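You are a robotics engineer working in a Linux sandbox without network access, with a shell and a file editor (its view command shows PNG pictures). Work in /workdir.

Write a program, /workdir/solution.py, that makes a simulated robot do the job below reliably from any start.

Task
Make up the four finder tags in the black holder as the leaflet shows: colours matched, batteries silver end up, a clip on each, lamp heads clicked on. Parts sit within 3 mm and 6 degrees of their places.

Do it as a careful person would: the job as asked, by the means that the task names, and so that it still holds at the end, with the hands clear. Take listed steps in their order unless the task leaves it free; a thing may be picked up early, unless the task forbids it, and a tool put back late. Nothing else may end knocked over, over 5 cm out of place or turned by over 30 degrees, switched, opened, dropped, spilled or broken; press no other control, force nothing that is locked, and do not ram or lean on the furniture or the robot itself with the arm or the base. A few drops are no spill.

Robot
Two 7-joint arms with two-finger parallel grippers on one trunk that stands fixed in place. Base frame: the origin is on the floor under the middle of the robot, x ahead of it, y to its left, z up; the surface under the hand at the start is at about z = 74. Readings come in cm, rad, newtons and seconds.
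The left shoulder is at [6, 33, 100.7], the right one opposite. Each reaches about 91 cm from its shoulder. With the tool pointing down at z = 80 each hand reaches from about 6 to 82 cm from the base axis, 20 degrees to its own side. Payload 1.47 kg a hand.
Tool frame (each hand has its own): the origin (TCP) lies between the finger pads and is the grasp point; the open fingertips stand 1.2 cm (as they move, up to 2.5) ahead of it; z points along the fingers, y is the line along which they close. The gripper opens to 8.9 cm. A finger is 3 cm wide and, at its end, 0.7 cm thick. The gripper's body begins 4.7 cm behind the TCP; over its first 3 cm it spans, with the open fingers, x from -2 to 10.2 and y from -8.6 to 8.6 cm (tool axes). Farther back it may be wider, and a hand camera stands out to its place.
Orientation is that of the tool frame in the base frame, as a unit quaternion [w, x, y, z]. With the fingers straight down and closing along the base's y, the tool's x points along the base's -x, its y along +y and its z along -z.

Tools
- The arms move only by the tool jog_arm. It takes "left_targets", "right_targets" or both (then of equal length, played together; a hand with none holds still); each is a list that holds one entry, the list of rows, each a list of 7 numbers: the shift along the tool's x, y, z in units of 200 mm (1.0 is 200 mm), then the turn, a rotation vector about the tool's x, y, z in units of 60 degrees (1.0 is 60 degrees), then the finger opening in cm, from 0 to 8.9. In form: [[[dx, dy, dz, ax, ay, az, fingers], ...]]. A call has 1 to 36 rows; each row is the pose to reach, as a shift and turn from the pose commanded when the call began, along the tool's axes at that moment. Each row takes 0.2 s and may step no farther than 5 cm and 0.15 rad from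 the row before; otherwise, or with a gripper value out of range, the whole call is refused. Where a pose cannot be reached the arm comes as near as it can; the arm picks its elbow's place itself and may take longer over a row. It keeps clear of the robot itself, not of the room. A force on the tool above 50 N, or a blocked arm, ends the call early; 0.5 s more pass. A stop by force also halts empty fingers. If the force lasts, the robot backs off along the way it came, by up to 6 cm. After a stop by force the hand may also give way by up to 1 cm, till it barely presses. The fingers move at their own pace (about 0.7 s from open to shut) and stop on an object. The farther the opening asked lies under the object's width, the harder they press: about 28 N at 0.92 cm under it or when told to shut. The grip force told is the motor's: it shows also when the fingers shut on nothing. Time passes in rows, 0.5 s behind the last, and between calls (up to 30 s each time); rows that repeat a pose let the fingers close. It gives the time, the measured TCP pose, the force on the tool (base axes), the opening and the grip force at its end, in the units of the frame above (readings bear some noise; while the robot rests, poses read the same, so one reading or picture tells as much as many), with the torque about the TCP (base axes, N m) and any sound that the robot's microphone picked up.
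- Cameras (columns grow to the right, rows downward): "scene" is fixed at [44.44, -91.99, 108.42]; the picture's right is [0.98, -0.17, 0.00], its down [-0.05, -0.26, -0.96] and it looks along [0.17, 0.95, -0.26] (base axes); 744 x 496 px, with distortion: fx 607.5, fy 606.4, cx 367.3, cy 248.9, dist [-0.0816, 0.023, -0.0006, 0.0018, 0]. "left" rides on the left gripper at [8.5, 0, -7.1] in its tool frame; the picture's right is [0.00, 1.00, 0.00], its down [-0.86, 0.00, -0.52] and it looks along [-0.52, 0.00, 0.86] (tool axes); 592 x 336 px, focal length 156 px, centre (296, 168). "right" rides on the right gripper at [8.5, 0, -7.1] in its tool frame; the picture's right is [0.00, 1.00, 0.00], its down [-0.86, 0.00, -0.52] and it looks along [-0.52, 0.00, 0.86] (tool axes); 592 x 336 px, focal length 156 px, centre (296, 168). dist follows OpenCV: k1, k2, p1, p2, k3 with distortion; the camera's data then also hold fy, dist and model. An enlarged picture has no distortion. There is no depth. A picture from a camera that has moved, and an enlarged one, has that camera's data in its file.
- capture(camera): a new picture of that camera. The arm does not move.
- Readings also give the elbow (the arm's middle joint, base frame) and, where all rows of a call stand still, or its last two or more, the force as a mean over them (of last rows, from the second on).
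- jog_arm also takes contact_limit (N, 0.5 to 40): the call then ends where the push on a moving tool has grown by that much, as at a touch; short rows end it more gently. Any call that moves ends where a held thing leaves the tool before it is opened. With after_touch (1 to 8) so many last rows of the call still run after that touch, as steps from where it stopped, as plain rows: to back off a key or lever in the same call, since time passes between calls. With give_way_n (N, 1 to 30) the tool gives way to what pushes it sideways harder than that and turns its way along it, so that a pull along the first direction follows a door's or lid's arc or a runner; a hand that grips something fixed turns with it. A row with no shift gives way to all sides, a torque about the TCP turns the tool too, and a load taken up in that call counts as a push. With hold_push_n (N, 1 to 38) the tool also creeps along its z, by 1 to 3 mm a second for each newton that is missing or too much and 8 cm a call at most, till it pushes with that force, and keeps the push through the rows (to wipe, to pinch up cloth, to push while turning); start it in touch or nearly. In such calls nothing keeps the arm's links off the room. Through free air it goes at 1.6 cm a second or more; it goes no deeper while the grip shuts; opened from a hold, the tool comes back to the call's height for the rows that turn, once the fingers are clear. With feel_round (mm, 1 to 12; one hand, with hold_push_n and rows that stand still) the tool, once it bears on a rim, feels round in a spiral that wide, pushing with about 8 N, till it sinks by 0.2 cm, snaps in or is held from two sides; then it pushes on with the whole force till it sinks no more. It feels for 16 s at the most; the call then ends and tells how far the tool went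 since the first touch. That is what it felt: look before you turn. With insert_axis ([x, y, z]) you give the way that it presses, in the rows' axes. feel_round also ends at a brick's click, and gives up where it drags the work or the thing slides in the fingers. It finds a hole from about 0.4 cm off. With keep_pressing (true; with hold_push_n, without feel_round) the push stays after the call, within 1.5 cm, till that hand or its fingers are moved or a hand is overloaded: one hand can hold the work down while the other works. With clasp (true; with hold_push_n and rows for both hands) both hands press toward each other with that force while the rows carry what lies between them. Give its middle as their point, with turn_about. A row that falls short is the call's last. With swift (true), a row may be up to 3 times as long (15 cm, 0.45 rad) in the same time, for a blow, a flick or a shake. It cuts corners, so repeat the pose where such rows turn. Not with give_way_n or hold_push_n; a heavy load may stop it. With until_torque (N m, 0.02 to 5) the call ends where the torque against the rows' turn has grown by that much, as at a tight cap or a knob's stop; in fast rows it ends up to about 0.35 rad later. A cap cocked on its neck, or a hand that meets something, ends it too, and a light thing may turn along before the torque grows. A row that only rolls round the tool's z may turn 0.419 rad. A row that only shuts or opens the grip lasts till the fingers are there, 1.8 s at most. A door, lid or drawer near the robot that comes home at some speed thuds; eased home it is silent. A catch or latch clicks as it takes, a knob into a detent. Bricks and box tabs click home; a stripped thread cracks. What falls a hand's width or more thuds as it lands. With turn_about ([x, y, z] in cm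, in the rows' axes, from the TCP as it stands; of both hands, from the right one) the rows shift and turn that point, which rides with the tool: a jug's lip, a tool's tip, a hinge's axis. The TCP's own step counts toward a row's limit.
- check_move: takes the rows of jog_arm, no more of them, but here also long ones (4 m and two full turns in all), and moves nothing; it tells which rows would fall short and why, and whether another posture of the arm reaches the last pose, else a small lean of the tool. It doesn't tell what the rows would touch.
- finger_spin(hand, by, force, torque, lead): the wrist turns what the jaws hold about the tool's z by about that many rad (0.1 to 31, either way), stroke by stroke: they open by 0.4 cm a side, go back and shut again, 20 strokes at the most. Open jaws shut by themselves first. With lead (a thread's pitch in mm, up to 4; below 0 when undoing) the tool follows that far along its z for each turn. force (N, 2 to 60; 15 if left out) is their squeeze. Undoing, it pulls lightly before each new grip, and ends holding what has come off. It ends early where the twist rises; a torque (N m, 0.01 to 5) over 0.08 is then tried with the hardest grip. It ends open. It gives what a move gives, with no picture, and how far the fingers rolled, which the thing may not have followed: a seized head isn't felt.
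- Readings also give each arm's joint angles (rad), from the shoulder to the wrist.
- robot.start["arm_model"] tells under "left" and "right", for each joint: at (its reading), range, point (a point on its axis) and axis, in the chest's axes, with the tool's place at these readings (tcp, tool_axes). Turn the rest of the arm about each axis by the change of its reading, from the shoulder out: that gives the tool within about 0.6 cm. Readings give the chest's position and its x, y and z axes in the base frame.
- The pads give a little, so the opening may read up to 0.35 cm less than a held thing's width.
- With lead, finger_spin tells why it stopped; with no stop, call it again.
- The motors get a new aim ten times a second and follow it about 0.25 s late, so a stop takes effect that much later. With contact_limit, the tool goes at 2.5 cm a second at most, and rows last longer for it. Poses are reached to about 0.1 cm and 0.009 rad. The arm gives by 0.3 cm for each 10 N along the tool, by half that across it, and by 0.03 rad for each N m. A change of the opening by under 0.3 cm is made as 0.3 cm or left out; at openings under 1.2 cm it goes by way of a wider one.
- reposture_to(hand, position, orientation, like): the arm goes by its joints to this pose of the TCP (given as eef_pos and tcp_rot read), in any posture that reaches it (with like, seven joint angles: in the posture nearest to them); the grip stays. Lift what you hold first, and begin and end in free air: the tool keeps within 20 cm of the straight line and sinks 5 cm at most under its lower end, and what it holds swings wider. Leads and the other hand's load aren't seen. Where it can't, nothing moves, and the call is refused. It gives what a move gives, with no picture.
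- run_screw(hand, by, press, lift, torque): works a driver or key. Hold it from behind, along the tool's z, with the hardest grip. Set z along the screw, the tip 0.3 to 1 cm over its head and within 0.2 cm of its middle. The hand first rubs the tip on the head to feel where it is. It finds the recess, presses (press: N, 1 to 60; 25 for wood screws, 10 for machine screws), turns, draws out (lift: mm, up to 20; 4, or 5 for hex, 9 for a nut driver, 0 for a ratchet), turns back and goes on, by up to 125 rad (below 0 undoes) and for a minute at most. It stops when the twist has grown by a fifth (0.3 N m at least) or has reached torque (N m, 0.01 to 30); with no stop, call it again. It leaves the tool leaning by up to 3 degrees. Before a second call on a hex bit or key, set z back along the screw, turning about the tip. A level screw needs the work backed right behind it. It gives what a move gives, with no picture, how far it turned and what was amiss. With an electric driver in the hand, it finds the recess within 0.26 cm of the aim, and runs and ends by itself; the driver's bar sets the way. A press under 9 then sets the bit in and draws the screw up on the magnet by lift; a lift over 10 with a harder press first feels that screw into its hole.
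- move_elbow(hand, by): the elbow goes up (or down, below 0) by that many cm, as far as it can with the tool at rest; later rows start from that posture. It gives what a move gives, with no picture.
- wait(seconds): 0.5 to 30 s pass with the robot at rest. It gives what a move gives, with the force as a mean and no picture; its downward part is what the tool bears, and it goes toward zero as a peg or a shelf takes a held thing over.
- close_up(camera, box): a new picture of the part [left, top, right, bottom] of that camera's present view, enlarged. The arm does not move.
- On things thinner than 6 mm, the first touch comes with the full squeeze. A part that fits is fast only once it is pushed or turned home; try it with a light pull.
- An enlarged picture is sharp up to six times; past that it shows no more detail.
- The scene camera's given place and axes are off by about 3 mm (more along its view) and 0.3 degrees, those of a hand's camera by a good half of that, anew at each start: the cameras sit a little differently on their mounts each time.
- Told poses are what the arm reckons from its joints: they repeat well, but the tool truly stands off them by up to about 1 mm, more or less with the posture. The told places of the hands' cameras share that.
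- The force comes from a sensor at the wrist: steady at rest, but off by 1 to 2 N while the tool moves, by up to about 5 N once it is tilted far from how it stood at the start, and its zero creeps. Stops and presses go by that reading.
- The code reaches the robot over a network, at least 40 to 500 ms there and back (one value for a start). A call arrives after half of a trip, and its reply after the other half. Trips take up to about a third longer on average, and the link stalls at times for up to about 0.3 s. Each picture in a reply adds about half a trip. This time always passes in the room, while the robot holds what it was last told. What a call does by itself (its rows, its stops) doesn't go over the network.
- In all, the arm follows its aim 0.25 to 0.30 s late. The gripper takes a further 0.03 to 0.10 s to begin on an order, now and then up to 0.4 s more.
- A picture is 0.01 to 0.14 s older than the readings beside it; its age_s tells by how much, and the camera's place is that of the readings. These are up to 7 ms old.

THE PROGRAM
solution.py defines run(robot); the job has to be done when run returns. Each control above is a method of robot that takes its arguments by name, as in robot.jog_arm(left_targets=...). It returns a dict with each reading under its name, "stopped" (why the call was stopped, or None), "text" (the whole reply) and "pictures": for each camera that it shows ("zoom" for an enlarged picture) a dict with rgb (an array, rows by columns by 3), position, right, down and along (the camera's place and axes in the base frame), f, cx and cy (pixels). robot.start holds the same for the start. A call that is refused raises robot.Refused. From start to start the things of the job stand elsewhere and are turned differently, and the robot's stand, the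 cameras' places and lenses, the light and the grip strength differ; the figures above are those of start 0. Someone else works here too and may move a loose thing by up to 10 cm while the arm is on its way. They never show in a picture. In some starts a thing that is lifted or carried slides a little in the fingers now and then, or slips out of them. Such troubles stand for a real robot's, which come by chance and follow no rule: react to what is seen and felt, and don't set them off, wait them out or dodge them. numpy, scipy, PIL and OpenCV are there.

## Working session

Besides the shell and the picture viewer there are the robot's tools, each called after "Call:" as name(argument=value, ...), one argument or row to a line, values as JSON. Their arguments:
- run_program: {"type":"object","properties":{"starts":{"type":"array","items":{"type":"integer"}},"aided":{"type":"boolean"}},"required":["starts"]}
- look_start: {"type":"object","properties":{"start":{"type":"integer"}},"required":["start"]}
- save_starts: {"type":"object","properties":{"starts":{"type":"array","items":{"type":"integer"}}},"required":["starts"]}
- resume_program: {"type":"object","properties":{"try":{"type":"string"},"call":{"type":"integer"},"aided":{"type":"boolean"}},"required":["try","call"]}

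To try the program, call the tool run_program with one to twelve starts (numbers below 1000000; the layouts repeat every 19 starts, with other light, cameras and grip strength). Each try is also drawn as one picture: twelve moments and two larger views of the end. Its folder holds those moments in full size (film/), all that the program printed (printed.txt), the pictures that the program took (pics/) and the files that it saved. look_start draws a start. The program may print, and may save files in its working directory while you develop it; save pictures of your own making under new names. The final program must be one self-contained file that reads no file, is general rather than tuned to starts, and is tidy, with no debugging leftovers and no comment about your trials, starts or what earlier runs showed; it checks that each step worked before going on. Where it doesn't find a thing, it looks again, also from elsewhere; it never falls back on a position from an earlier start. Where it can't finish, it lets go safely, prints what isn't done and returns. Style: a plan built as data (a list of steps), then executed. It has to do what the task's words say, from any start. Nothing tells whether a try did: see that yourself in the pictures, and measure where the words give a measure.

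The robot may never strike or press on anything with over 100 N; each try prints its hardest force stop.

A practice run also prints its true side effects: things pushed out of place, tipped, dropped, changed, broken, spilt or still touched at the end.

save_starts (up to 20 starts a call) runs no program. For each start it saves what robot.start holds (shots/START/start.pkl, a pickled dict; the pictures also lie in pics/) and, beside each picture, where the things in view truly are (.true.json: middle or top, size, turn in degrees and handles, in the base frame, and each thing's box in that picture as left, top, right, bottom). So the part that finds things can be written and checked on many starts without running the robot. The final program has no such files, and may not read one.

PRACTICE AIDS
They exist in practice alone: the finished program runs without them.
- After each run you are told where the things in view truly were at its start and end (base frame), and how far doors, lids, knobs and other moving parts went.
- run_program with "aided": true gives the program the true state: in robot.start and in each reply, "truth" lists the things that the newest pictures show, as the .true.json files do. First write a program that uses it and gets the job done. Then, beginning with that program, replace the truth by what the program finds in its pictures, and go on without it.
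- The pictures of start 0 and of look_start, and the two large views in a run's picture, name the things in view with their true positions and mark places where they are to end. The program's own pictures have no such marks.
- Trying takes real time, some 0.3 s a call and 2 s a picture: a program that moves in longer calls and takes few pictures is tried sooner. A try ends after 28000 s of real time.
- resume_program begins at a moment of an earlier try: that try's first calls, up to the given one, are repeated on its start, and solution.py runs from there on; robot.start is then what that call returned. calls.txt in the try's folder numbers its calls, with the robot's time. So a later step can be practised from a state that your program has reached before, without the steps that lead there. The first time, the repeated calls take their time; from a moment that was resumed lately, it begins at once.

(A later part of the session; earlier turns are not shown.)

```bash
cd /workdir; cat src/e_arm.py src/f_planner.py
```

```text
# ---------------------------------------------------------------- the arms

class Trouble(Exception):
    """A step did not go as planned."""


class FellShort(Trouble):
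    """An arm did not reach a pose from the posture that it was in."""


class OutOfReach(Trouble):
    """No arm gets to a place."""


class Chain:
    """An arm's joints, to foresee its posture at a tool pose."""

    def __init__(self, start, side):
        model = start["arm_model"][side]
        chest = pose(start["chest position"], np.transpose(start["chest axes"]))
        self.zero = np.array(model["at"])
        self.points = apply(chest, model["point"])
        self.axes = unit(np.array(model["axis"]) @ chest[:3, :3].T)
        self.tool = chest @ pose(model["tcp"], Rotation.from_matrix(np.transpose(model["tool_axes"])).as_matrix())

    def forward(self, joints):
        """Tool poses, and points and axes of the joints, for rows of joint angles."""
        moved = np.tile(np.eye(4), (len(joints), 1, 1))
        points, axes = [], []
        for point, axis, angles in zip(self.points, self.axes, (joints - self.zero).T):
            points.append(moved[:, :3, :3] @ point + moved[:, :3, 3])
            axes.append(moved[:, :3, :3] @ axis)
            moved[:, :3, :3] = moved[:, :3, :3] @ Rotation.from_rotvec(np.outer(angles, axis)).as_matrix()
            moved[:, :3, 3] = points[-1] - moved[:, :3, :3] @ point
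        return moved @ self.tool, np.stack(points, axis=1), np.stack(axes, axis=1)

    def solve(self, targets):
        """Elbow-up joint angles for tool poses, and how awkward each posture is (inf: out of reach)."""
        wrists = targets[:, :3, 3] - 24 * targets[:, :3, 2] - self.points[0]
        joints = np.tile([0, 0.3, 0, 1.8, 0, 1.3, 0], (len(targets), 1))
        joints[:, 0] = np.arctan2(wrists[:, 1], wrists[:, 0]) * np.sign(self.axes[0, 2])
        freedom = np.array([1, 1, 0.15, 1, 1, 1, 1])
        for k in range(24):
            tools, points, axes = self.forward(joints)
            turns = turn_vector(targets[:, :3, :3] @ tools[:, :3, :3].transpose(0, 2, 1))
            if k < 2:
                joints[:, 6] += np.sum(turns * axes[:, 6], axis=1)
                continue
            error = np.hstack([(targets[:, :3, 3] - tools[:, :3, 3]) / 30, turns])
            rates = np.concatenate([np.cross(axes, tools[:, None, :3, 3] - points) / 30, axes], axis=2)
            rates = rates * freedom[:, None]
            normal = rates.transpose(0, 2, 1) @ rates + 2e-3 * np.eye(6)
            steps = (rates @ np.linalg.solve(normal, error[..., None]))[..., 0] * freedom
            joints += steps / np.maximum(np.abs(steps).max(axis=1, keepdims=True) / 0.3, 1)
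        joints[:, 6] = (joints[:, 6] + np.pi) % (2 * np.pi) - np.pi
        margins = np.column_stack([joints[:, 3] - 0.75, 2.95 - joints[:, 3], 2.75 - np.abs(joints[:, 6]),
                                   joints[:, 5] - 0.15, 2.9 - joints[:, 5], 2.2 - np.abs(joints[:, 4])])
        cost = np.sum(np.clip(1 - margins / 0.4, 0, None) ** 2, axis=1) + 0.05 * joints[:, 6] ** 2
        reached = (np.linalg.norm(error, axis=1) < 0.01) & (margins.min(axis=1) > -0.12)
        return joints, np.where(reached, cost + 6 * (margins.min(axis=1) < 0), np.inf)


class Arm:
    """One arm with its gripper and camera."""

    def __init__(self, robot, side):
        self.robot, self.side = robot, side
        self.outward = EY if side == "left" else -EY
        self.chain = Chain(robot.start, side)
        self.width = WIDEST
        self.mount, self.calibrated = MOUNT, False
        self.tint = USUAL_TINT
        self.offset, self.snapped = np.zeros(3), False
        self.read(robot.start)
        self.first_view = View(robot.start["pictures"][side], MOUNT, self.opening, self.tint)
        self.offset = apply(inverse(self.tool), self.first_view.tool[:3, 3])
        self.read(robot.start)

    def read(self, reply, sent=None):
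        """Take in the readings.  Rows count from the commanded pose, which the tool misses by a hair."""
        reading = {key[len(self.side) + 1:]: value for key, value in reply.items() if key.startswith(self.side)}
        turned = Rotation.from_quat(np.roll(reading["tcp_rot"], -1)).as_matrix()
        self.tool = pose(reading["eef_pos"], turned) @ pose(self.offset)
        self.aim = self.tool
        if sent is not None and not reply["stopped"] and gap(sent, self.tool)[0] < 0.2:
            self.aim = between(sent, self.tool, 0.3)
        self.joints = np.array(reading["joint angles"])
        self.opening = reading["opening"]
        self.force = np.array(reading.get("mean force", reading["contact_force"]))
        self.stopped = reply["stopped"]
        self.snapped |= "snap" in reply["text"]

    def rows(self, poses):
        steps = [inverse(self.aim) @ target for target in poses]
        return [[[*map(float, step[:3, 3] / 20), *map(float, turn_vector(step[:3, :3]) / (60 * DEG)),
                  float(self.width)] for step in steps]]

    def follow(self, poses, **options):
        """Play poses as rows; returns why the arm stopped early, or None."""
        while poses:
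            count = next((k for k, target in enumerate(poses[:36]) if gap(self.tool, target)[1] > 2.4), 36)
            sent, poses = poses[:count], poses[count:]
            self.read(self.robot.jog_arm(**{self.side + "_targets": self.rows(sent)}, **options), sent[-1])
            if self.stopped or (poses and gap(self.tool, sent[-1])[0] > 1):
                return self.stopped or "it fell short"
        return None

    def line(self, waypoints, pace):
        return self.line_from(self.aim, waypoints, pace)

    @staticmethod
    def line_from(start, waypoints, pace):
        """Poses from start through waypoints, at most pace cm apart."""
        stops = [start, *waypoints]
        gaps = np.array([gap(a, b) for a, b in zip(stops, stops[1:])])
        ends = np.cumsum(np.maximum(gaps[:, 0] / pace, gaps[:, 1] / min(0.11, pace / 10)) + 1e-6)
        poses = []
        for way in np.linspace(0, ends[-1], int(ends[-1]) + 2)[1:]:
            k = min(np.searchsorted(ends, way), len(ends) - 1)
            begun = ends[k - 1] if k else 0
            poses.append(between(stops[k], stops[k + 1], (way - begun) / (ends[k] - begun)))
        return poses

    def go(self, *waypoints, pace=3.0, loosely=False):
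        """Move through waypoints in free air; loosely means that it may end short of the last."""
        stopped = self.follow(self.line(waypoints, pace) + [waypoints[-1]])
        distance, angle = gap(self.tool, waypoints[-1])
        if self.stopped:
            raise Trouble(f"the {self.side} arm was stopped: {stopped}")
        if not loosely and (distance > 0.4 or angle > 2 * DEG):
            raise FellShort(f"the {self.side} arm fell short")

    def nudge(self, shift, pace=0.4, **options):
        return self.follow(self.line([shifted(self.aim, shift)], pace), **options)

    def align(self, target, axis):
        """Go to a pose, and creep till the tool is within a hair of it across an axis."""
        self.go(target, pace=0.4)
        for _ in range(4):
            error = np.cross(np.cross(axis, (target - self.tool)[:3, 3]), axis)
            if np.linalg.norm(error) < 0.03:
                return
            self.nudge(error)

    def set_fingers(self, width):
        self.width = float(np.clip(width, 0, WIDEST))
        self.follow([self.aim] * 2)

    def reposture(self, target):
        joints = self.chain.solve(target[None])[0][0]
        told = target @ pose(-self.offset)
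        self.read(self.robot.reposture_to(
            hand=self.side, position=told[:3, 3].tolist(), like=joints.tolist(),
            orientation=np.roll(Rotation.from_matrix(told[:3, :3]).as_quat(), 1).tolist()))

    def view(self, points=None):
        """A picture: the whole view, or one enlarged as far as it still holds the points."""
        if points is None:
            picture = self.robot.capture(camera=self.side)["pictures"][self.side]
        else:
            wide = self.first_view
            pixels = wide.project(apply(wide.camera @ inverse(self.tool @ self.mount), points))[0]
            low, high = np.clip(pixels.min(axis=0), 0, wide.size), np.clip(pixels.max(axis=0), 0, wide.size)
            half = wide.size / 2 * np.clip(np.max((high - low) / wide.size), 1 / 6, 0.9)
            middle = np.clip((low + high) / 2, half, wide.size - half)
            box = np.r_[middle - half, middle + half].tolist()
            picture = self.robot.close_up(camera=self.side, box=box)["pictures"]["zoom"]
        view = View(picture, self.mount, self.opening, self.tint)
        keep(view, picture, self)  #dev
        return view

    def calibrate(self):
        """Find how the camera truly sits on the hand, from where it sees the fingertips."""
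        views = []
        for width, sides in ((WIDEST, [(-1,), (1,)]), (2.4, [(-1, 1)])):
            self.set_fingers(width)
            for both in sides:
                tips = lattice([-2, 2], np.outer(both, width / 2 + np.array([-0.5, 1.3])).ravel(),
                               tip_reach(width) + np.array([-1.6, 0.4]))
                views.append(self.view(apply(self.tool, tips)))
        found = fit([finger_marks(view.opening) for view in views], views, np.eye(4),
                    (0.2,) * 3 + (0.003,) * 3, 0.2, None, held=True, pivot=MOUNT[:3, 3])
        note("calibrate", self.side, found.at[:3, 3], turn_vector(found.at[:3, :3]), found.support)  #dev
        if found.support > 0.5:
            self.mount, self.calibrated = inverse(found.at) @ self.mount, True


# ---------------------------------------------------------------- room to move

CELL = 0.1
ROOMS = (0.1, 0.22, 0.4, 0.7)
ROOM_COSTS = np.array([np.inf, 3.0, 1.2, 0.3, 0.0])


class Ground:
    """The table as seen from above: where it is bare, and how high other people's things may stand."""

    def __init__(self, holder):
        self.level = holder.at[2, 3]
        self.corner = holder.at[:3, 3] - (45, 55, 0)
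        self.counts, self.charted = (800, 1200), False
        self.top, self.bare = np.zeros((2, *self.counts[::-1]), bool)
        self.clutter = np.zeros(self.counts[::-1], np.float32)

    def cells(self, points):
        index = np.round((points[..., :2] - self.corner[:2]) / CELL).astype(np.int32)
        return np.clip(index[..., 1], 0, self.counts[1] - 1), np.clip(index[..., 0], 0, self.counts[0] - 1)

    def raster(self, things):
        heights = np.zeros_like(self.clutter)
        for thing in things:
            points = thing.points
            np.maximum.at(heights, self.cells(points), points[:, 2] - self.level)
        return heights

    def chart(self, views, things):
        """Pale clutter may slope up as the leaflet does; any other is taken as a tall box too."""
        seen, bare, pale = (np.zeros_like(self.clutter) for _ in range(3))
        for view in views:
            clear = ~view.blind & ~np.any([view.cover(thing, 1) for thing in things], axis=0)
            for total, image in ((seen, clear), (bare, clear & (view.paints == PAINTS.index("table"))),
                                 (pale, clear & (view.paints == PAINTS.index("grey")))):
                total += view.plan(image.astype(np.float32), self.corner, CELL, self.counts)
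        under = cv2.dilate(self.raster(things), disc(0.8, CELL)) > 0
        self.bare = (bare > 0.45 * np.maximum(seen, 1)) | under
        top = cv2.morphologyEx(self.bare.astype(np.uint8), cv2.MORPH_OPEN, disc(1.5, CELL))
        top = cv2.morphologyEx(top, cv2.MORPH_CLOSE, disc(2.0, CELL))
        labels = cv2.connectedComponents(top)[1]
        self.top = top = labels == labels[self.cells(things[0].middle)]
        self.bare &= top
        boxes = cv2.morphologyEx((~top & (seen > 0.5) & (pale + bare < 0.3 * seen)).astype(np.uint8),
                                 cv2.MORPH_OPEN, disc(1.2, CELL))
        inside = cv2.distanceTransform((~top).astype(np.uint8), cv2.DIST_L2, 5) * CELL
        self.clutter = np.maximum(np.minimum(1.5 * inside, 22), 8.5 * boxes).astype(np.float32)
        self.clutter[:, :np.flatnonzero(top.sum(axis=0) > 200)[0] + 10] = 0
        self.charted = True
        keep_ground(self)  #dev


class Terrain:
    """The heights of all things on the table, widened by several margins."""

    def __init__(self, ground, things):
        self.ground = ground
        heights = ground.raster(things)
        widened = [cv2.dilate(heights, disc(room, CELL)) for room in ROOMS]
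        self.layers = [np.where(layer > 0, layer + room, 0.06 + 0.25 * room) for layer, room in zip(widened, ROOMS)]
        self.wide = np.maximum(cv2.dilate(widened[-1], disc(0.8, CELL)), cv2.dilate(ground.clutter, disc(0.5, CELL)))

    def placed(self, tools, points):
        world = points @ tools[:, :3, :3].transpose(0, 2, 1).astype(np.float32) + tools[:, None, :3, 3]
        return self.ground.cells(world), world[..., 2] - self.ground.level

    def cost(self, tools, points):
        """How cramped it is for points of the tool's frame to come straight down to each tool pose."""
        costs = []
        for k in range(0, len(tools), 100):
            cells, heights = self.placed(tools[k:k + 100], points)
            room = np.sum([np.all(heights > layer[cells], axis=1) for layer in self.layers], axis=0)
            into = np.max(self.ground.clutter[cells] - heights, axis=1)
            costs.append(ROOM_COSTS[room] + np.where(into > 0, 10 + 3 * into, np.clip(into + 1.5, 0, None) ** 2))
        return np.concatenate(costs)

    def lift(self, tools, points, unknown=0):
        """By how much each tool pose must rise to pass well over everything, and over unknown things so high."""
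        cells, heights = self.placed(tools, points)
        return np.max(np.maximum(self.wide[cells], unknown) - heights, axis=1) + 1.2


# ---------------------------------------------------------------- grips

Grip = namedtuple("Grip", "part width cost rough", defaults=(False,))
Kind = namedtuple("Kind", "name shape grips mouth overhang play touch")
Move = namedtuple("Move", "cost arm part tool grip slack goals")
SLACKS = {0.9: 0.0, 0.45: 1.2}
CLIP_LEANS = np.arange(-168, 181, 15)


def grip_at(lean, spin, anchor, across, depth, width):
    """The part's pose in the tool's frame, when its anchor lies between the pads, depth behind the tips.

    At lean 0 the tool points down the part's axis; a positive lean turns the camera toward its top.
    """
    rotation = turn(EZ * spin) @ frame(-EZ, -EX) @ turn(EY * lean)
    return inverse(pose(anchor - rotation @ (across, 0, tip_reach(width) - depth), rotation))


def bite(part, width, line):
    """How much of a contact line lies well on the pads."""
    points = apply(part, np.linspace(*line, 41))
    behind = tip_reach(width) - points[:, 2]
    on_pads = (np.abs(points[:, 0]) < PAD_HALF_WIDTH - 0.12) & (behind > 0.25) & (behind < PAD_LENGTH)
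    return on_pads.mean() * np.linalg.norm(line[1] - line[0])


def lean_cost(lean):
    """Aiming is surest where the camera looks nearly down the part's axis."""
    return float(np.clip(abs(lean - 45 * DEG) / (45 * DEG) - 0.4, 0, 1.5) ** 2)


def round_grips(width, ends, heights, depths, least, enough):
    grips = []
    for lean, height, depth in itertools.product(np.arange(-170, 181, 10) * DEG, heights, depths):
        part = grip_at(lean, 0, height * EZ, 0, depth, width)
        held = bite(part, width, np.outer(ends, EZ))
        if held >= least:
            grips.append(Grip(part, width, 2 * max(1 - held / enough, 0) + lean_cost(lean)))
    return grips


def ring_grips():
    """A clip's ring has twelve flats: it sits firmly on these, and may roll off a corner."""
    holds = [(lean, across, depth) for lean in CLIP_LEANS
             for across, depth in ((0, 0.6), (0, 0.85), (0.7, 0.7), (-0.7, 0.7), (0, 1.1))]
    holds += [(lean, across, 0.22) for lean in (0, 180) for across in (0, 0.7, -0.7)]
    grips = []
    spins = {0: 1.4, 15: 0, -15: 0, 30: 1.6, -30: 1.6, 55: 1.8, -55: 1.8, 90: 1.4}
    for (angle, askew), half in itertools.product(spins.items(), (0, 180)):
        spin = (angle + half) * DEG
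        closing = heading(spin + 90 * DEG)
        extent = CLIP.points @ closing
        width, anchor = np.ptp(extent), RING_HEIGHT / 2 * EZ + closing * (extent.max() + extent.min()) / 2
        for lean, across, depth in holds:
            cost = askew + lean_cost(lean * DEG) + abs(depth - 0.85) + abs(across)
            grips.append(Grip(grip_at(lean * DEG, spin, anchor, across, depth, width), round(width, 2), cost))
    return grips


def pinches(closing, width, faces):
    """Grips on two flat faces of a clip, given by points midway between them, where the rest leaves room."""
    anchor, grips = faces.mean(axis=0), []
    rest = CLIP.points[np.abs((CLIP.points - anchor) @ closing) > width / 2 + 0.02]
    for angle, side in itertools.product(np.arange(0, 360, 15) * DEG, (1, -1)):
        rotation = frame(side * closing)[:, [1, 2, 0]] @ turn(EY * angle)
        (x, _, z), (rest_x, _, rest_z) = ((faces - anchor) @ rotation).T, ((rest - anchor) @ rotation).T
        for across in np.arange(-7, 8) * 0.3:
            on_pads = np.abs(x - across) < PAD_HALF_WIDTH - 0.12
            deepest = rest_z[np.abs(rest_x - across) < PAD_HALF_WIDTH + 0.25].min(initial=z.max()) - 0.15
            for tip in np.arange(deepest, z.min(), -0.35):
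                held = np.mean(on_pads & (z < tip - 0.2))
                if held > 0.12:
                    tool = pose(anchor + rotation @ (across, 0, tip - tip_reach(width)), rotation)
                    grips.append(Grip(inverse(tool), width, 5 - 3 * min(held, 0.4), rough=True))
    return grips


def clip_grips():
    return (ring_grips() + pinches(EZ, RING_HEIGHT, rings(1.11, [RING_HEIGHT / 2], 48))
            + pinches(EY, 0.97, lattice([1.45], [0], np.linspace(-2.3, 0.6, 30))))


def end_grips(length, depth):
    """Grips from end to end, to free a lying part that has no room at its sides."""
    rotation = np.column_stack([-EY, EZ, -EX])
    tools = [pose(length / 2 * EZ - rotation @ (across, 0, tip_reach(length) - depth), rotation)
             for across in (-0.7, 0, 0.7)]
    return [Grip(inverse(tool), length, 4, rough=True) for tool in tools]


# A part meets the rim of its seat when it is mouth short of where it is let go, and is clear of the
# seat overhang higher up.  It goes in if it is off by no more than play, and is lowered with touch N.
BARRELS = Kind("barrel", BARREL, end_grips(BARREL_TOP, 0.7)
               + round_grips(2.18, (0.1, BARREL_SHOULDER), (2.5, 3.3, 4.0, 4.6), (0.4, 0.8, 1.2), 1.2, 2.0),
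               mouth=HOLDER_TOP - HOLE_FLOOR, overhang=0, play=0.15, touch=8)
BATTERIES = Kind("battery", BATTERY, end_grips(BATTERY_TOP, 0.33)
                 + round_grips(1.0, (0, 4.25), (2.2, 3.4, 3.8, 4.2), (0.33, 0.55, 0.8), 0.6, 1.2),
                 mouth=1.8, overhang=0, play=0.11, touch=4)
CLIPS = Kind("clip", CLIP, clip_grips(), mouth=BARREL_TOP - BARREL_SHOULDER, overhang=1.2, play=0.07, touch=2.5)
HEADS = Kind("lamp head", HEAD, end_grips(HEAD_TOP, 0.7)
             + round_grips(2.55, (0, 3.39), (1.5, 2.0, 2.5, 3.0), (0.2, 0.45, 0.7, 1.0), 1.3, 2.4),
             mouth=BARREL_TOP - BARREL_SHOULDER - RING_HEIGHT, overhang=0.8, play=0.1, touch=4)
KINDS = {kind.shape: kind for kind in (BARRELS, BATTERIES, CLIPS, HEADS)}


def spun(shape, at, step=15):
    """The poses that a part of this shape looks the same in."""
    if shape is CLIP:
        return at[None]
    at = pose(at[:3, 3], frame(at[:3, 2], EZ if abs(at[2, 2]) < 0.9 else EX))
    return np.array([at @ pose(rotation=turn(EZ * angle)) for angle in np.arange(0, 360, step) * DEG])


def slant_cost(tools):
    """Tools are best kept near upright, with the fingers closing level."""
    tilt, roll = np.arccos(np.clip(-tools[:, 2, 2], -1, 1)), np.abs(np.arcsin(np.clip(tools[:, 2, 1], -1, 1)))
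    cost = 0.5 * (tilt / (50 * DEG)) ** 3 + (roll / (12 * DEG)) ** 2 + 3 * (tilt > 82 * DEG)
    return np.where((tilt < 97 * DEG) & (roll < 35 * DEG), cost, np.inf)


def pick_options(part, terrain, arms, breadth):
    """The ways to take a part, as moves that have no goals yet; the cheapest first."""
    grips = KINDS[part.shape].grips
    poses = spun(part.shape, part.at)
    tools = (poses[None] @ np.array([inverse(grip.part) for grip in grips])[:, None]).reshape(-1, 4, 4)
    which = np.repeat(np.arange(len(grips)), len(poses))
    slant = slant_cost(tools)
    costs = slant + np.array([grip.cost for grip in grips])[which]
    widths = np.array([grip.width for grip in grips])[which]
    tips = tools[:, 2, 3] + tools[:, 2, 2] * tip_reach(widths) - 1.6 * np.abs(tools[:, 2, 0])
    usable = np.flatnonzero((slant < 4.5) & (tips > terrain.ground.level + 0.08))
    usable = usable[np.argsort(costs[usable])[:breadth]]
    cramped, slacks = np.full(len(tools), np.inf), np.zeros(len(tools))
    for width, (slack, extra) in itertools.product(set(widths[usable]), SLACKS.items()):
        some = usable[(widths[usable] == width) & (cramped[usable] > extra)]
        if len(some):
            cost = terrain.cost(tools[some], hand_points(round(width + slack, 1))) + extra
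            slacks[some] = np.where(cost < cramped[some], slack, slacks[some])
            cramped[some] = np.minimum(cost, cramped[some])
    usable = usable[np.isfinite(cramped[usable])]
    moves = {}
    for arm, extra in arms.items() if len(usable) else ():
        raised = tools[usable] + pose(5 * EZ) - np.eye(4)
        totals = costs[usable] + cramped[usable] + arm.chain.solve(raised)[1] + extra
        for i, total in sorted(zip(usable, totals), key=lambda item: item[1]):
            if np.isfinite(total):
                moves.setdefault((arm, which[i]), Move(total, arm, part, tools[i], grips[which[i]], slacks[i], None))
    return sorted(moves.values(), key=lambda move: move.cost)


def best_setting(arm, held, width, goals, terrain, inertia=0.0):
    """Cost and index of the goal pose to which an arm brings a part best, held as it is.

    inertia is the cost of turning the tool by a rad from how it stands.
    """
    tools = goals @ inverse(held)
    costs = slant_cost(tools)
    if inertia:
        costs += inertia * np.array([gap(tool, arm.tool)[1] for tool in tools])
    for stage in (lambda some: arm.chain.solve(some + pose(3 * EZ) - np.eye(4))[1],
                  lambda some: terrain.cost(some, hand_points(round(width + 0.8, 1))),
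                  lambda some: 0.3 * terrain.cost(some, hand_points(round(width, 1)))):
        usable = np.isfinite(costs)
        if usable.any():
            costs[usable] += stage(tools[usable])
    return float(costs.min()), int(costs.argmin())


def best_move(options, goals, terrain, limit=np.inf):
    """The cheapest of the options, counting in what it costs to bring the part to one of the goals."""
    best, barred = None, set()
    for move in options:
        if move.cost >= limit:
            break
        key = move.arm, tuple(np.round(move.grip.part[:3, :3], 2).ravel())
        tools = goals @ inverse(move.grip.part)
        if key in barred or move.cost + slant_cost(tools).min() >= limit:
            continue
        cost = move.cost + best_setting(move.arm, move.grip.part, move.grip.width, goals, terrain)[0]
        if cost < limit:
            best, limit = move._replace(cost=cost, goals=goals), cost
        elif not np.isfinite(cost) and not np.isfinite(move.arm.chain.solve(tools)[1] + slant_cost(tools)).any():
            barred.add(key)
    return best
```

```bash
cd /workdir; cat src/g_bench.py
```

```text
# ---------------------------------------------------------------- knowing the table and moving over it

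SURVEY_SPOTS = ((0, 26), (-16, 26), (0, 3), (-16, 3), (-16, -20), (0, -20))
SURVEY_SHIFTS = ((0, 0, 0), (-3, -14, 0), (-3, 14, 0), (5, 0, 0))
TALLEST = BARREL_TOP
LOOKING_DOWN = frame(-EZ) @ turn(EY * 20 * DEG)
Load = namedtuple("Load", "part at width")


def box_round(point, radius):
    return point + radius * lattice(*[(-1, 1)] * 3) * 0.8


class Bench:
    """The two arms, and what is known of the things on the table."""

    def __init__(self, robot):
        self.robot = robot
        self.arms = [Arm(robot, side) for side in ("left", "right")]
        self.arm = self.load = self.ground = None
        self.holder, self.rack = Thing("holder", HOLDER), Thing("battery rack", RACK)
        self.fixtures = [self.holder, self.rack, Thing("peg board", PEG_BOARD)]
        self.parts = [Thing(f"{colour} {kind.name}", kind.shape, colour)
                      for kind in (BARRELS, HEADS) for colour in COLOURS]
        self.parts += [Thing(kind.name, kind.shape) for kind in (BATTERIES, CLIPS) for _ in COLOURS]

    def things(self, *without):
        return [thing for thing in self.fixtures + self.parts if thing.at is not None and thing not in without]

    def terrain(self, *without):
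        return Terrain(self.ground, self.things(*without))

    def lose(self, part):
        note("lost", part.name)  #dev
        if part.at is not None:
            part.last_seen = part.middle
        part.at, part.sure, part.tag = None, False, None

    # ---- moving

    def park(self, arm):
        arm.reposture(pose((25, 0, 102) + 55 * arm.outward, frame(-EZ)))

    def rise(self):
        """Straight up, till the hand may swing about freely."""
        arm = self.arm
        lift = max(self.terrain().lift(arm.tool[None], self.carried())[0] + 6,
                   self.ground.level + 16 - apply(arm.tool, self.carried())[:, 2].min())
        if lift > 0.5:
            arm.go(shifted(arm.tool, lift * EZ), pace=4.0, loosely=True)

    def use(self, arm):
        """Only one arm is over the table at a time.  Its camera is calibrated when it first gets there."""
        if arm is self.arm:
            return
        if self.arm:
            self.rise()
            self.park(self.arm)
        self.arm = arm
        if not arm.calibrated:
            self.travel(pose(self.holder.at[:3, 3] + (-17, 0, 22) + 18 * arm.outward, LOOKING_DOWN), loosely=True)
            arm.calibrate()
            arm.tint = arm.view().tint_at(apply(self.holder.at, lattice(np.arange(-20, 4, 0.5), range(-20, 21), [0])))

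    def carried(self):
        """Points on the hand and on what it holds, in the tool's frame."""
        points = hand_points(round(max(self.arm.opening, self.arm.width), 1))
        return np.vstack([points, apply(self.load.at, self.load.part.shape.points)]) if self.load else points

    def route(self, target):
        """Poses that lead to right above the target, at the lowest safe height."""
        arm, points = self.arm, self.carried()
        joints = arm.chain.solve(np.array([arm.tool, shifted(target, 3 * EZ)]))[0]
        distance, swing = gap(arm.tool, target)[0], np.abs(joints[1] - joints[0])
        shares = np.linspace(0, 1, int(max(distance / 2.5, swing.max() / 0.15)) + 2)
        route = np.array([between(arm.tool, target, share) for share in shares])
        if swing[6] > 1.5 or swing[4] > 0.8:
            swung = arm.chain.forward(joints[0] + np.outer(shares, joints[1] - joints[0]))[0]
            route[1:-1, :3, :3] = swung[1:-1, :3, :3]
        far = np.linalg.norm((target - arm.tool)[:2, 3]) > 12
        heights = route[:, 2, 3] + np.maximum(self.terrain().lift(route, points, TALLEST if far else 0), 0)
        heights = np.max([heights, np.r_[heights[1:], 0], np.r_[0, heights[:-1]]], axis=0)
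        route[:, 2, 3] = np.minimum(np.maximum.accumulate(heights), np.maximum.accumulate(heights[::-1])[::-1])
        return route

    def travel(self, target, loosely=False):
        """Up, across and down to the target.  A long way with an empty hand is gone by the joints."""
        arm = self.arm
        joints = arm.chain.solve(shifted(target, 3 * EZ)[None])[0][0]
        awkward = abs(arm.joints[2]) > 0.5 or abs(joints[0] - arm.joints[0]) > 0.45 or abs(joints[6]) > 2.2
        pace = 2.5 if self.load else 4.0
        if self.load or not awkward or gap(arm.tool, target)[0] < 3:
            with contextlib.suppress(FellShort):
                arm.go(*self.route(target), target, pace=pace)
                return
            note("  fell short; swing")  #dev
        self.swing_over(target)
        arm.go(*self.route(target), target, pace=pace, loosely=loosely)

    def swing_over(self, target):
        """Get into the usual posture, in free air above the target."""
        self.rise()
        lift = max(self.route(target)[:, 2, 3].max() + 5 - target[2, 3],
                   self.ground.level + 16 - apply(target, self.carried())[:, 2].min())
        inward = unit((self.arm.chain.points[0] - target[:3, 3]) * (1, 1, 0))
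        for more in (0, 7, 14):
            above = np.array([shifted(target, (lift + more) * EZ + back * inward) for back in range(0, 25, 4)])
            with contextlib.suppress(self.robot.Refused):
                self.arm.reposture(above[np.isfinite(self.arm.chain.solve(above)[1]).argmax()])
                return
            note("  swing refused")  #dev

    # ---- looking

    def viewpoint(self, point, distance, slants, target=None, unlike=None):
        """An arm and its tool pose for a look at a point, from a direction unlike a given one."""
        lines = [np.sin(slant) * heading(angle) - np.cos(slant) * EZ for slant in np.array(slants) * DEG
                 for angle in (np.arange(0, 360, 30) * DEG if slant else [0])]
        others = self.things(target)
        tools, costs = [], []
        for line in lines:
            eye = point - distance * line
            cost = 2 * abs(angle_between(line, -EZ) - slants[0] * DEG)
            if target:
                hiders = in_the_way(eye, point, target.shape.radius, others)
                cost += 6 * (1 - unhidden(eye, target.points[::23], hiders).mean())
            if unlike is not None:
                cost += 8 * max(40 * DEG - angle_between(line, unlike), 0)
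            for roll, lean in itertools.product(np.arange(-90, 91, 30) * DEG, (8 * DEG, 24 * DEG)):
                rotation = frame(line, heading(roll)) @ turn(EY * lean)
                tools.append(pose(eye - rotation @ MOUNT[:3, 3], rotation))
                costs.append(cost + 0.8 * abs(roll) + 0.5 * lean)
        tools, costs = np.array(tools), np.array(costs)
        points = hand_points(WIDEST)[::3]
        costs += slant_cost(tools) + 20 * np.maximum(self.terrain().lift(tools, points), 0)
        costs += 20 * np.maximum(self.ground.level + 7.5 - tools[:, 2, 3] - 2.5 * tools[:, 2, 2], 0)
        totals = np.array([costs + arm.chain.solve(tools)[1] + 1.5 * (arm is not self.arm) for arm in self.arms])
        side, best = np.unravel_index(totals.argmin(), totals.shape)
        if totals[side, best] > 25:
            raise OutOfReach("there is no place to look from")
        return self.arms[side], tools[best]

    def look_from(self, arm, tool):
        self.use(arm)
        self.travel(tool, loosely=True)

    def look_down(self, spots, size):
        """Views from high above of the stretches of table round some spots, as far as they can be reached."""
        for spot in spots:
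            with contextlib.suppress(OutOfReach):
                self.look_from(*self.viewpoint(spot, 30, (0, 12, 24)))
                yield self.arm.view(spot + lattice([-size[0], size[0]], [-size[1], size[1]], [0]))

    def close_views(self, point, radius, target=None, slants=(25, 12, 38, 0)):
        """Two enlarged views of a place, from different sides."""
        views = []
        for _ in range(2):
            unlike = unit(point - views[0].eye) if views else None
            self.look_from(*self.viewpoint(point, 19.5, slants, target, unlike))
            views.append(self.arm.view(box_round(point, radius)))
        return views

    def inspect(self, part):
        """Look closely at how a loose part lies; returns whether it is there."""
        spot, others, views = part.middle, self.things(part), []
        with contextlib.suppress(OutOfReach):
            views = self.close_views(spot, part.shape.radius + 1.5, part)
        quality, at = pin_down(part, views, spot, self.ground.level, others)
        if views and quality < CLEAR_FIT:
            quality, at = max((quality, at), judge(part, views, part.at, ANYHOW, 0.3, others), key=lambda item: item[0])
        note("inspect", part.name, quality, at)  #dev
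        if quality > FAIR_FIT:
            part.at, part.sure = at, True
        else:
            self.lose(part)
        return part.at is not None

    def find(self, like, views, low, high):
        """Search a region for the missing parts like this one, and look closely where the views leave a doubt."""
        missing = [part for part in self.parts if part.name == like.name and part.at is None]
        ground, top = self.ground, self.holder.points
        spots = spots_of(like, views, low, high, ground.level, ground, self.things())[:6 + 2 * len(missing)]
        spots += spots_of(like, views, top.min(axis=0), top.max(axis=0), top[:, 2].max(), ground, self.things())[:3]
        doubtful = []
        for spot in spots:
            quality, at = pin_down(like, views, spot, ground.level, self.things())
            note("find", like.name, spot, quality)  #dev
            if quality > CLEAR_FIT:
                missing.pop(0).at = at
            elif quality > 0.35:
                doubtful.append((quality, at))
            if not missing:
                return
        for _, at in sorted(doubtful, key=lambda item: -item[0])[:len(missing) + 2]:
            if missing and all(np.linalg.norm(apply(at, like.shape.middle) - part.middle) > 0.8
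                               for part in self.parts if part.at is not None):
                missing[0].at = at
                if self.inspect(missing[0]):
                    missing.pop(0)
                else:
                    missing[0].last_seen = None

    def find_holder(self):
        """Find the holder roughly in the first pictures, or else in new ones from elsewhere."""
        views = [arm.first_view for arm in self.arms]
        for arm, y in zip(self.arms[::-1] * 2 + [None], (-5, 10, -30, 35, None)):
            if self.place_holder(views, (25, -55), (95, 55)):
                return
            if arm:
                arm.reposture(pose((45, y, START_LEVEL + 28), LOOKING_DOWN))
                views = [arm.view()]
                self.park(arm)
        raise Trouble("the holder is not to be seen")

    def place_holder(self, views, low, high):
        quality, at = search(self.holder, views, headings(HOLDER, np.eye(4), 4 * DEG), np.r_[low[:2], START_LEVEL],
                             np.r_[high[:2], START_LEVEL], 0.6, (1, 1, 0.3, 0.001, 0.001, 0.5), [])
        note("holder", quality, at)  #dev
        if quality > FAIR_FIT:
            self.holder.at = pose(at[:3, 3], frame(EZ, at[:3, 0]))
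        return quality > FAIR_FIT

    def survey(self, shift=(0, 0, 0)):
        """Look over the whole table; the first time, also chart it."""
        spots = apply(self.holder.at, [(x, y, 0) for x, y in SURVEY_SPOTS]) + shift
        low, high = spots.min(axis=0) - (14, 14, 0), spots.max(axis=0) + (16, 22, 0)
        views, wide = [], []
        for view in self.look_down(spots, (14, 25)):
            views.append(view)
            if not self.ground.charted and view.eye[0] > spots[:, 0].mean():
                wide.append(self.arm.view())
        if self.ground.charted:
            self.take_stock(views, low, high)
            return
        if not self.place_holder(views, low, high):
            self.holder.at = None
            raise Trouble("the holder is not where it seemed to be")
        self.ground = Ground(self.holder)
        self.find_boards(views, low, high)
        self.ground.chart(views + wide, self.things())
        self.take_stock(views, low, high)
        self.ground.chart(views + wide, self.things())

    def take_stock(self, views, low, high):
        """Keep what still lies as known in these views, and search a region for the rest."""
        self.find_boards(views, low, high)
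        for part in self.gone(views):
            self.lose(part)
        self.find_racked_batteries(views)
        for part in {part.name: part for part in self.parts if part.at is None}.values():
            self.find(part, views, low, high)

    def find_boards(self, views, low, high):
        """The battery rack and the peg board, unless they are seen to stand where they did."""
        spread, level = (1, 1, 0.05, 0.002, 0.002, 0.5), self.ground.level
        for board in self.fixtures[1:]:
            known = self.things(board)
            if board.at is None or judge(board, views, board.at, spread, 0.2, known)[0] < FAIR_FIT:
                quality, at = search(board, views, headings(board.shape, np.eye(4), 5 * DEG)[:36],
                                     np.r_[low[:2], level], np.r_[high[:2], level], 0.5, spread, known, tries=3)
                note(board.name, quality, at)  #dev
                board.at = at if quality > (FAIR_FIT if board.at is None else CLEAR_FIT) else board.at

    def find_racked_batteries(self, views):
        batteries = [part for part in self.parts if part.shape is BATTERY]
        for y in ROW_PLACES if self.rack.at is not None else ():
            place = self.rack.at @ pose((0, y, RACK_FLOOR))
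            missing = [part for part in batteries if part.at is None]
            if missing and all(part.at is None or shape_gap(BATTERY, part.at, place)[0] > 1 for part in batteries):
                flipped = place @ pose(BATTERY_TOP * EZ, turn(EX * np.pi))
                quality, at = best_fit(missing[0], views, (place, flipped), (0.1, 0.1, 0.05, 0.04, 0.04, 1), 0.15,
                                       self.things())
                note("racked", quality, at)  #dev
                missing[0].at = at if quality > 0.4 else None

    def gone(self, views):
        """The loose parts in whose places the views show something else."""
        gone = []
        for part in self.parts:
            if part.at is not None and not part.tag:
                near = [view for view in views if view.scale(part.middle) > 6]
                paints, count = agreement(part, part.at, near, self.things(part))
                if count > 12 and paints < 0.3: note("  weak", part.name, paints, count)  #dev
                if count > 22 and paints < (0.1 if part.colour else -0.25):
                    gone.append(part)
        return gone

    def review(self):
        """Check in a wide view that the loose parts round the hand still lie where they did."""
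        gone = self.gone([self.arm.view()])
        for part in gone:
            self.lose(part)
        if gone:
            raise Trouble(f"the {gone[0].name} has been moved")

    def find_lost(self):
        """Look for the parts that have gone, first round where they were and then everywhere."""
        for part in self.parts:
            if part.at is None and part.last_seen is not None:
                spot, part.last_seen = np.r_[part.last_seen[:2], self.ground.level], None
                views = list(self.look_down(spot + lattice([-3], [-7, 7], [0]), (15, 22)))
                self.take_stock(views, spot - (15, 20, 0), spot + (15, 20, 0))
                if part.at is None:
                    self.survey()
```

```bash
cd /workdir; cat src/h_hands.py
```

```text
# ---------------------------------------------------------------- taking and fitting parts

HOVER, SQUEEZE = 4.5, 0.95
FIRM_PUSH = 30
SEATED = (0.15, 0.15, 0.06, 0.03, 0.03, 0.15)
PECKS = ((0, 0), (0, 0), (1, 0), (-1, 0), (0, 1), (0, -1), (2, 0), (-2, 0),
         (1, 1), (-1, -1), (1, -1), (-1, 1), (3, 0), (-3, 0))


class Hands(Bench):
    """What the hands do with a part."""

    def fitted(self, kind, colour):
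        return next((part for part in self.parts if part.shape is kind.shape and part.tag == colour), None)

    def seat(self, kind, colour):
        """The thing that takes a part, and the part's final pose in that thing's frame."""
        if kind is BARRELS:
            return self.holder, pose((0, HOLE_PLACES[colour], HOLE_FLOOR))
        barrel = self.fitted(BARRELS, colour)
        if kind is CLIPS:
            return barrel, pose(BARREL_SHOULDER * EZ, turn(EZ * np.pi))
        return barrel, pose((BARREL_FLOOR if kind is BATTERIES else BARREL_SHOULDER + RING_HEIGHT) * EZ)

    def release_pose(self, kind, colour):
        """Where a part is let go; a battery slides the last stretch down its barrel."""
        base, place = self.seat(kind, colour)
        return base.at @ (pose((BARREL_TOP - kind.mouth) * EZ) if kind is BATTERIES else place)

    def terrain_round(self, part, at, *without):
        """The terrain for a hand on a part at a pose; it stays outside what a clip or head slips over."""
        inner = [other for other in self.parts if other.tag and other.at is not None and other.shape is not CLIP
                 and part.shape in (CLIP, HEAD) and np.linalg.norm((other.at - at)[:2, 3]) < 0.8]
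        return self.terrain(part, *inner, *without)

    def options(self, part, *without, breadth=4000, terrain=None):
        arms = {arm: 0.5 * (arm is not self.arm) for arm in self.arms}
        return pick_options(part, terrain or self.terrain_round(part, part.at, *without), arms, breadth)

    # ---- taking

    def track(self, part, tool):
        """Check a part's pose from where the hand is; returns the tool pose that goes with it."""
        view = self.arm.view(box_round(part.middle, part.shape.radius + 0.6))
        at, support, count = fit([part.shape], [view], part.at, (0.3, 0.3, 0.06, 0.025, 0.025, 0.2), 0.2, self.things(part))
        note("track", part.name, support, count, apply(at, part.shape.middle) - part.middle, gap(at, part.at)[1] / DEG)  #dev
        if support < 0.4 or not same_pose(part.shape, at, part.at, 0.6, 12 * DEG):
            part.doubted = True
            raise Trouble(f"the {part.name} does not lie as it did")
        moved = at @ inverse(part.at) @ tool
        part.at = at
        return shifted(moved, max(tool[2, 3] - 0.03 - moved[2, 3], 0) * EZ)

    def pick(self, move):
        arm, part, width = move.arm, move.part, move.grip.width
        self.use(arm)
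        arm.width = width + move.slack
        self.travel(shifted(move.tool, HOVER * EZ))
        self.review()
        tool = self.track(part, move.tool)
        arm.go(shifted(tool, (HOVER - 0.5) * EZ))
        arm.follow(arm.line([shifted(tool, 0.6 * EZ)], 0.5) + arm.line_from(shifted(tool, 0.6 * EZ), [tool], 0.2),
                   contact_limit=6)
        if gap(arm.tool, tool)[0] > 0.3:
            part.doubted = True
            raise Trouble(f"the fingers met something beside the {part.name}")
        tool = self.track(part, tool)
        aside = (tool[:3, 3] - arm.tool[:3, 3]) @ tool[:3, 1]
        if abs(aside) > 0.06:
            arm.go(shifted(arm.tool, aside * tool[:3, 1]), pace=0.3)
        arm.set_fingers(width - SQUEEZE)
        held = inverse(arm.tool) @ part.at
        held = shifted(held, (apply(move.grip.part, part.shape.middle) - apply(held, part.shape.middle))[1] * EY)
        self.load, part.at, part.sure = Load(part, held, width), None, False
        if not width - 0.6 < arm.opening < width + 0.3:
            part.doubted = True
            self.let_go()
            raise Trouble(f"the fingers did not close on the {part.name} as they should")
        self.measure_load()

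    def holds(self):
        return self.arm.opening > self.load.width - 0.6

    def load_box(self):
        part, at, _ = self.load
        return box_round(apply(self.arm.tool @ at, part.shape.middle), part.shape.radius + 0.5)

    def measure_load(self, view=None, thorough=False):
        """Find how the held part sits in the fingers now; returns whether it was seen well."""
        part, at, width = self.load
        if not self.holds():
            raise Trouble(f"the {part.name} has slipped out of the fingers")
        view = view or self.arm.view(self.load_box())
        found = fit_held(part.shape, view, at, self.things(), thorough)
        note("load", part.name, found.support, found.count, apply(found.at, part.shape.middle) - apply(at, part.shape.middle), turn_vector(found.at[:3, :3] @ at[:3, :3].T) / DEG, held_truth(view, part, found.at))  #dev
        if found.support > 0.45:
            self.load = Load(part, found.at, width)
        return found.support > 0.45

    def let_go(self):
        """Open the fingers a little and go straight up."""
        arm, (part, at, width) = self.arm, self.load
        part.at, self.load = arm.tool @ at, None
        arm.set_fingers(max(width, arm.opening) + 0.8)
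        arm.go(shifted(arm.tool, 1.5 * EZ), shifted(arm.tool, 5.5 * EZ), pace=1.2, loosely=True)

    # ---- putting aside

    def free_places(self, part, rests=slice(2), height=0.05):
        """Poses in which to let a part go over a free stretch of the table; its first two rests are the handy ones."""
        ground = self.ground
        free = ground.bare & (ground.raster(self.things(part)) == 0)
        room = cv2.distanceTransform(free.astype(np.uint8), cv2.DIST_L2, 5)[::10, ::10] * CELL
        spots = ground.corner + np.dstack([*np.meshgrid(*map(np.arange, room.shape[::-1])), 0 * room])
        scores = np.minimum(room, 6) - 0.04 * np.linalg.norm(spots - apply(self.holder.at, (-18, 0, 0)), axis=2)
        handy = [at for rest in RESTS[part.shape][rests] for at in headings(part.shape, rest, 30 * DEG)
                 if at[0, 2] >= 0.45 * np.hypot(*at[:2, 2]) - 1e-6
                 and (part.shape is not CLIP or abs(at[2, 2]) < 0.99 or at[0, 0] < 0.1)]
        places = []
        for _ in range(3):
            spot = spots[np.unravel_index(scores.argmax(), scores.shape)]
            scores[np.linalg.norm(spots - spot, axis=2) < 9] = -9
            places += [spun(part.shape, shifted(at, spot + height * EZ), 30) for at in handy]
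        return np.concatenate(places)

    def put_aside(self, goals):
        """Put the held part down at one of the goals, or let it go just over one if the fingers are in the way."""
        arm, part, terrain = self.arm, self.load.part, self.terrain()
        for raised in (0, 0.3, 0.8, 1.6):
            cost, index = best_setting(arm, self.load.at, self.load.width, goals + pose(raised * EZ) - np.eye(4), terrain)
            if np.isfinite(cost):
                break
        else:
            raise Trouble(f"there is no way to put the {part.name} down")
        self.travel(shifted(goals[index] @ inverse(self.load.at), (2.5 + raised) * EZ))
        self.measure_load(thorough=True)
        tool = goals[index] @ inverse(self.load.at)
        lowest = apply(tool, hand_points(round(arm.opening, 1)))[:, 2].min()
        tool = shifted(tool, max(self.ground.level + 0.2 - lowest, 0) * EZ)
        arm.go(shifted(tool, 1.2 * EZ), pace=1.0)
        arm.follow(arm.line([tool], 0.15), contact_limit=4)
        part.asides += 1
        part.doubted = True
        self.let_go()

    # ---- fitting

    def stand_off(self, tool, base, mouth):
        """A tool pose near the given one that shows the base clearly, and the held part against the bare table."""
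        part, at, width = self.load
        back = unit(np.cross(tool[:3, 1], EZ))
        poses = np.array([shifted(tool, up * EZ + away * back + side * tool[:3, 1])
                          for up, away, side in itertools.product((0, 3), (5, 0, -3, -6, -9), (0, -5, 5))])
        poses[:, 2, 3] += np.maximum(self.terrain().lift(poses, self.carried()), 0)
        costs = self.arm.chain.solve(poses)[1] + 0.1 * np.linalg.norm(poses[:, :3, 3] - tool[:3, 3], axis=1)
        for k, at_tool in enumerate(poses):
            eye, load = (at_tool @ self.arm.mount)[:3, 3], Thing("load", part.shape, at=at_tool @ at)
            hand = Thing("hand", hand_shape(round(width, 1)), at=at_tool)
            edges = apply(base.at, base.shape.edges(apply(inverse(base.at), eye))[0])
            edges = edges[np.linalg.norm(edges - mouth, axis=1) < 4.5]
            costs[k] += 6 * (1 - unhidden(eye, edges, [hand, load] + in_the_way(eye, mouth, 3, self.things(base))).mean())
            rays = load.points[::17] - eye
            behind = eye + rays * ((self.ground.level - eye[2]) / np.minimum(rays[:, 2:], -0.1))
            bare = self.ground.bare[self.ground.cells(behind)] & unhidden(eye, behind, [self.holder])
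            costs[k] += 2.5 * (1 - bare.mean())
        note("  stand off", poses[costs.argmin()][:3, 3] - tool[:3, 3], costs.min())  #dev
        return poses[costs.argmin()]

    def measure_base(self, base, view, least):
        """Find where the holder or a barrel stands, as this camera sees it from here; returns whether it does."""
        part, at, _ = self.load
        others = self.things(base) + [Thing("load", part.shape, at=view.tool @ at)]
        found = fit_closely(base, view, SEATED[:3] + (0.002, 0.002, 0.003) if base is self.holder else SEATED, others)
        note("base", base.name, found.support, found.count, apply(found.at, base.shape.middle) - base.middle, found.at[:2, 2] / DEG)  #dev
        if found.support < least or found.count < 25:
            return False
        base.at = found.at if base is self.holder else self.upright(found.at)
        return True

    def upright(self, at):
        """A barrel's pose, turned about its axis so that it faces as the holder does."""
        return pose(at[:3, 3], frame(at[:3, 2], self.holder.at[:3, 0]))

    def best_spin(self, kind, colour, inertia):
        """How a held part is best turned about its axis when it is fitted."""
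        part, at, width = self.load
        goal = self.release_pose(kind, colour)
        goals = spun(kind.shape, goal)
        cost, index = best_setting(self.arm, at, width, goals, self.terrain_round(part, goal), inertia)
        note("  setting", cost, index)  #dev
        if not np.isfinite(cost):
            raise Trouble(f"the {part.name} can't be fitted as it is held")
        return inverse(goal) @ goals[index]

    def insert(self, kind, colour):
        """Bring the held part over its seat, feel it in and let go."""
        arm, part, base = self.arm, self.load.part, self.seat(kind, colour)[0]
        goal = self.release_pose(kind, colour) @ self.best_spin(kind, colour, 0.1)
        mouth, clear = apply(goal, kind.mouth * EZ), kind.mouth + kind.overhang + 1
        self.travel(self.stand_off(shifted(goal @ inverse(self.load.at), clear * EZ), base, mouth))
        if not self.measure_load(thorough=True):
            raise Trouble(f"it is not clear how the {part.name} is held")
        if not self.measure_base(base, arm.view(box_round(mouth - 1.5 * EZ, 4.5 if kind is BARRELS else 3.2)), 0.45):
            base.doubted = True
            raise Trouble(f"the {base.name} is not where it was")
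        spin = self.best_spin(kind, colour, 1.5)
        goal = self.release_pose(kind, colour) @ spin
        tool = goal @ inverse(self.load.at)
        self.travel(shifted(tool, clear * goal[:3, 2]))
        if arm.follow(arm.line([shifted(tool, (kind.mouth + 0.4) * goal[:3, 2])], 0.2), contact_limit=4):
            arm.nudge(0.4 * goal[:3, 2])
        if not any(self.peck(kind, colour, spin, offset) for offset in PECKS):
            raise Trouble(f"the {part.name} did not go in")
        part.tag = colour
        self.let_go()

    def peck(self, kind, colour, spin, offset):
        """Aim anew from just over the seat, and try it lightly; returns whether the part went in.

        offset is a trial shift along and across the line of sight, in units of the part's play.
        """
        arm, part = self.arm, self.load.part
        mouth = apply(self.release_pose(kind, colour), kind.mouth * EZ)
        view = arm.view(np.vstack([self.load_box(), box_round(mouth - EZ, 2.5)]))
        if not self.measure_load(view):
            raise Trouble(f"it is not clear how the {part.name} is held")
        self.measure_base(self.seat(kind, colour)[0], view, 0.6)
        goal = self.release_pose(kind, colour) @ spin
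        axes = frame(goal[:3, 2], mouth - view.eye)
        axis, tool = axes[:, 2], shifted(goal @ inverse(self.load.at), kind.play * axes[:, :2] @ offset)

        def short():
            return (arm.tool - tool)[:3, 3] @ axis

        arm.align(shifted(tool, max(short(), kind.mouth + 0.3) * axis), axis)
        note("  start error", offset, (arm.tool - tool)[:3, 3] @ axes, gap(arm.tool, tool)[1] / DEG)  #dev
        beyond = 0 if kind is BATTERIES else 0.35
        arm.nudge(-(short() + beyond) * axis, 0.1, contact_limit=kind.touch)
        note("  short", (arm.tool - tool)[:3, 3] @ axes)  #dev
        if 0.3 < short() < kind.mouth - 0.45:
            arm.nudge(-(short() + beyond) * axis, 0.1, contact_limit=10)
            note("  short after push", (arm.tool - tool)[:3, 3] @ axes)  #dev
        if not self.holds():
            raise Trouble(f"the {part.name} has slipped out of the fingers")
        if short() < (0.35 if kind is HEADS else 0.45):
            return True
        arm.nudge(max(kind.mouth + 0.35 - short(), 0.3) * axis, 0.2)
        return False

    def click(self, head):
        """Press a head from above with the shut fingertips, ever harder till it snaps home."""
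        arm, top = self.arm, apply(head.at, HEAD_TOP * EZ)
        tools = np.array([pose(top + (tip_reach(0) + 0.8) * EZ, frame(-EZ, heading(angle)))
                          for angle in np.arange(0, 360, 30) * DEG])
        costs = arm.chain.solve(tools)[1] + self.terrain().cost(tools, hand_points(0))
        if not np.isfinite(costs.min()):
            raise OutOfReach(f"the {head.name} can't be pressed from above")
        arm.width, arm.snapped = 0, False
        self.travel(tools[costs.argmin()])
        unloaded = arm.force[2]
        arm.nudge(-1.6 * EZ, 0.15, contact_limit=3)
        for _ in range(20):
            head.clicked = arm.snapped or arm.force[2] - unloaded > FIRM_PUSH
            if head.clicked or arm.tool[2, 3] - tip_reach(0) < top[2] - 0.8:
                break
            arm.follow([shifted(arm.tool, -0.35 * EZ)] * 2)
        note("  pressed down", arm.snapped, arm.force, arm.tool[:3, 3] - top)  #dev
        arm.go(shifted(arm.tool, 6 * EZ), pace=1.0, loosely=True)

    def twist(self, clip):
        """By how much a clip at this pose is turned from having its tail over the colour patch."""
        tail = -clip[:3, 0] @ self.holder.at[:3, :3]
        return np.arctan2(tail[1], tail[0])

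    def straighten(self, clip):
        """Turn a fitted clip round its barrel's neck."""
        moves = [move for move in self.options(clip) if move.grip.part[2, 2] < -0.6 and not move.grip.rough]
        if not moves:
            raise OutOfReach("a clip can't be straightened")
        self.pick(moves[0])
        arm = self.arm
        held = arm.tool @ self.load.at
        arm.follow(arm.line([turned_about(arm.aim, held[:3, 3], -self.twist(held) * EZ)], 0.3), contact_limit=15)
        self.let_go()
```

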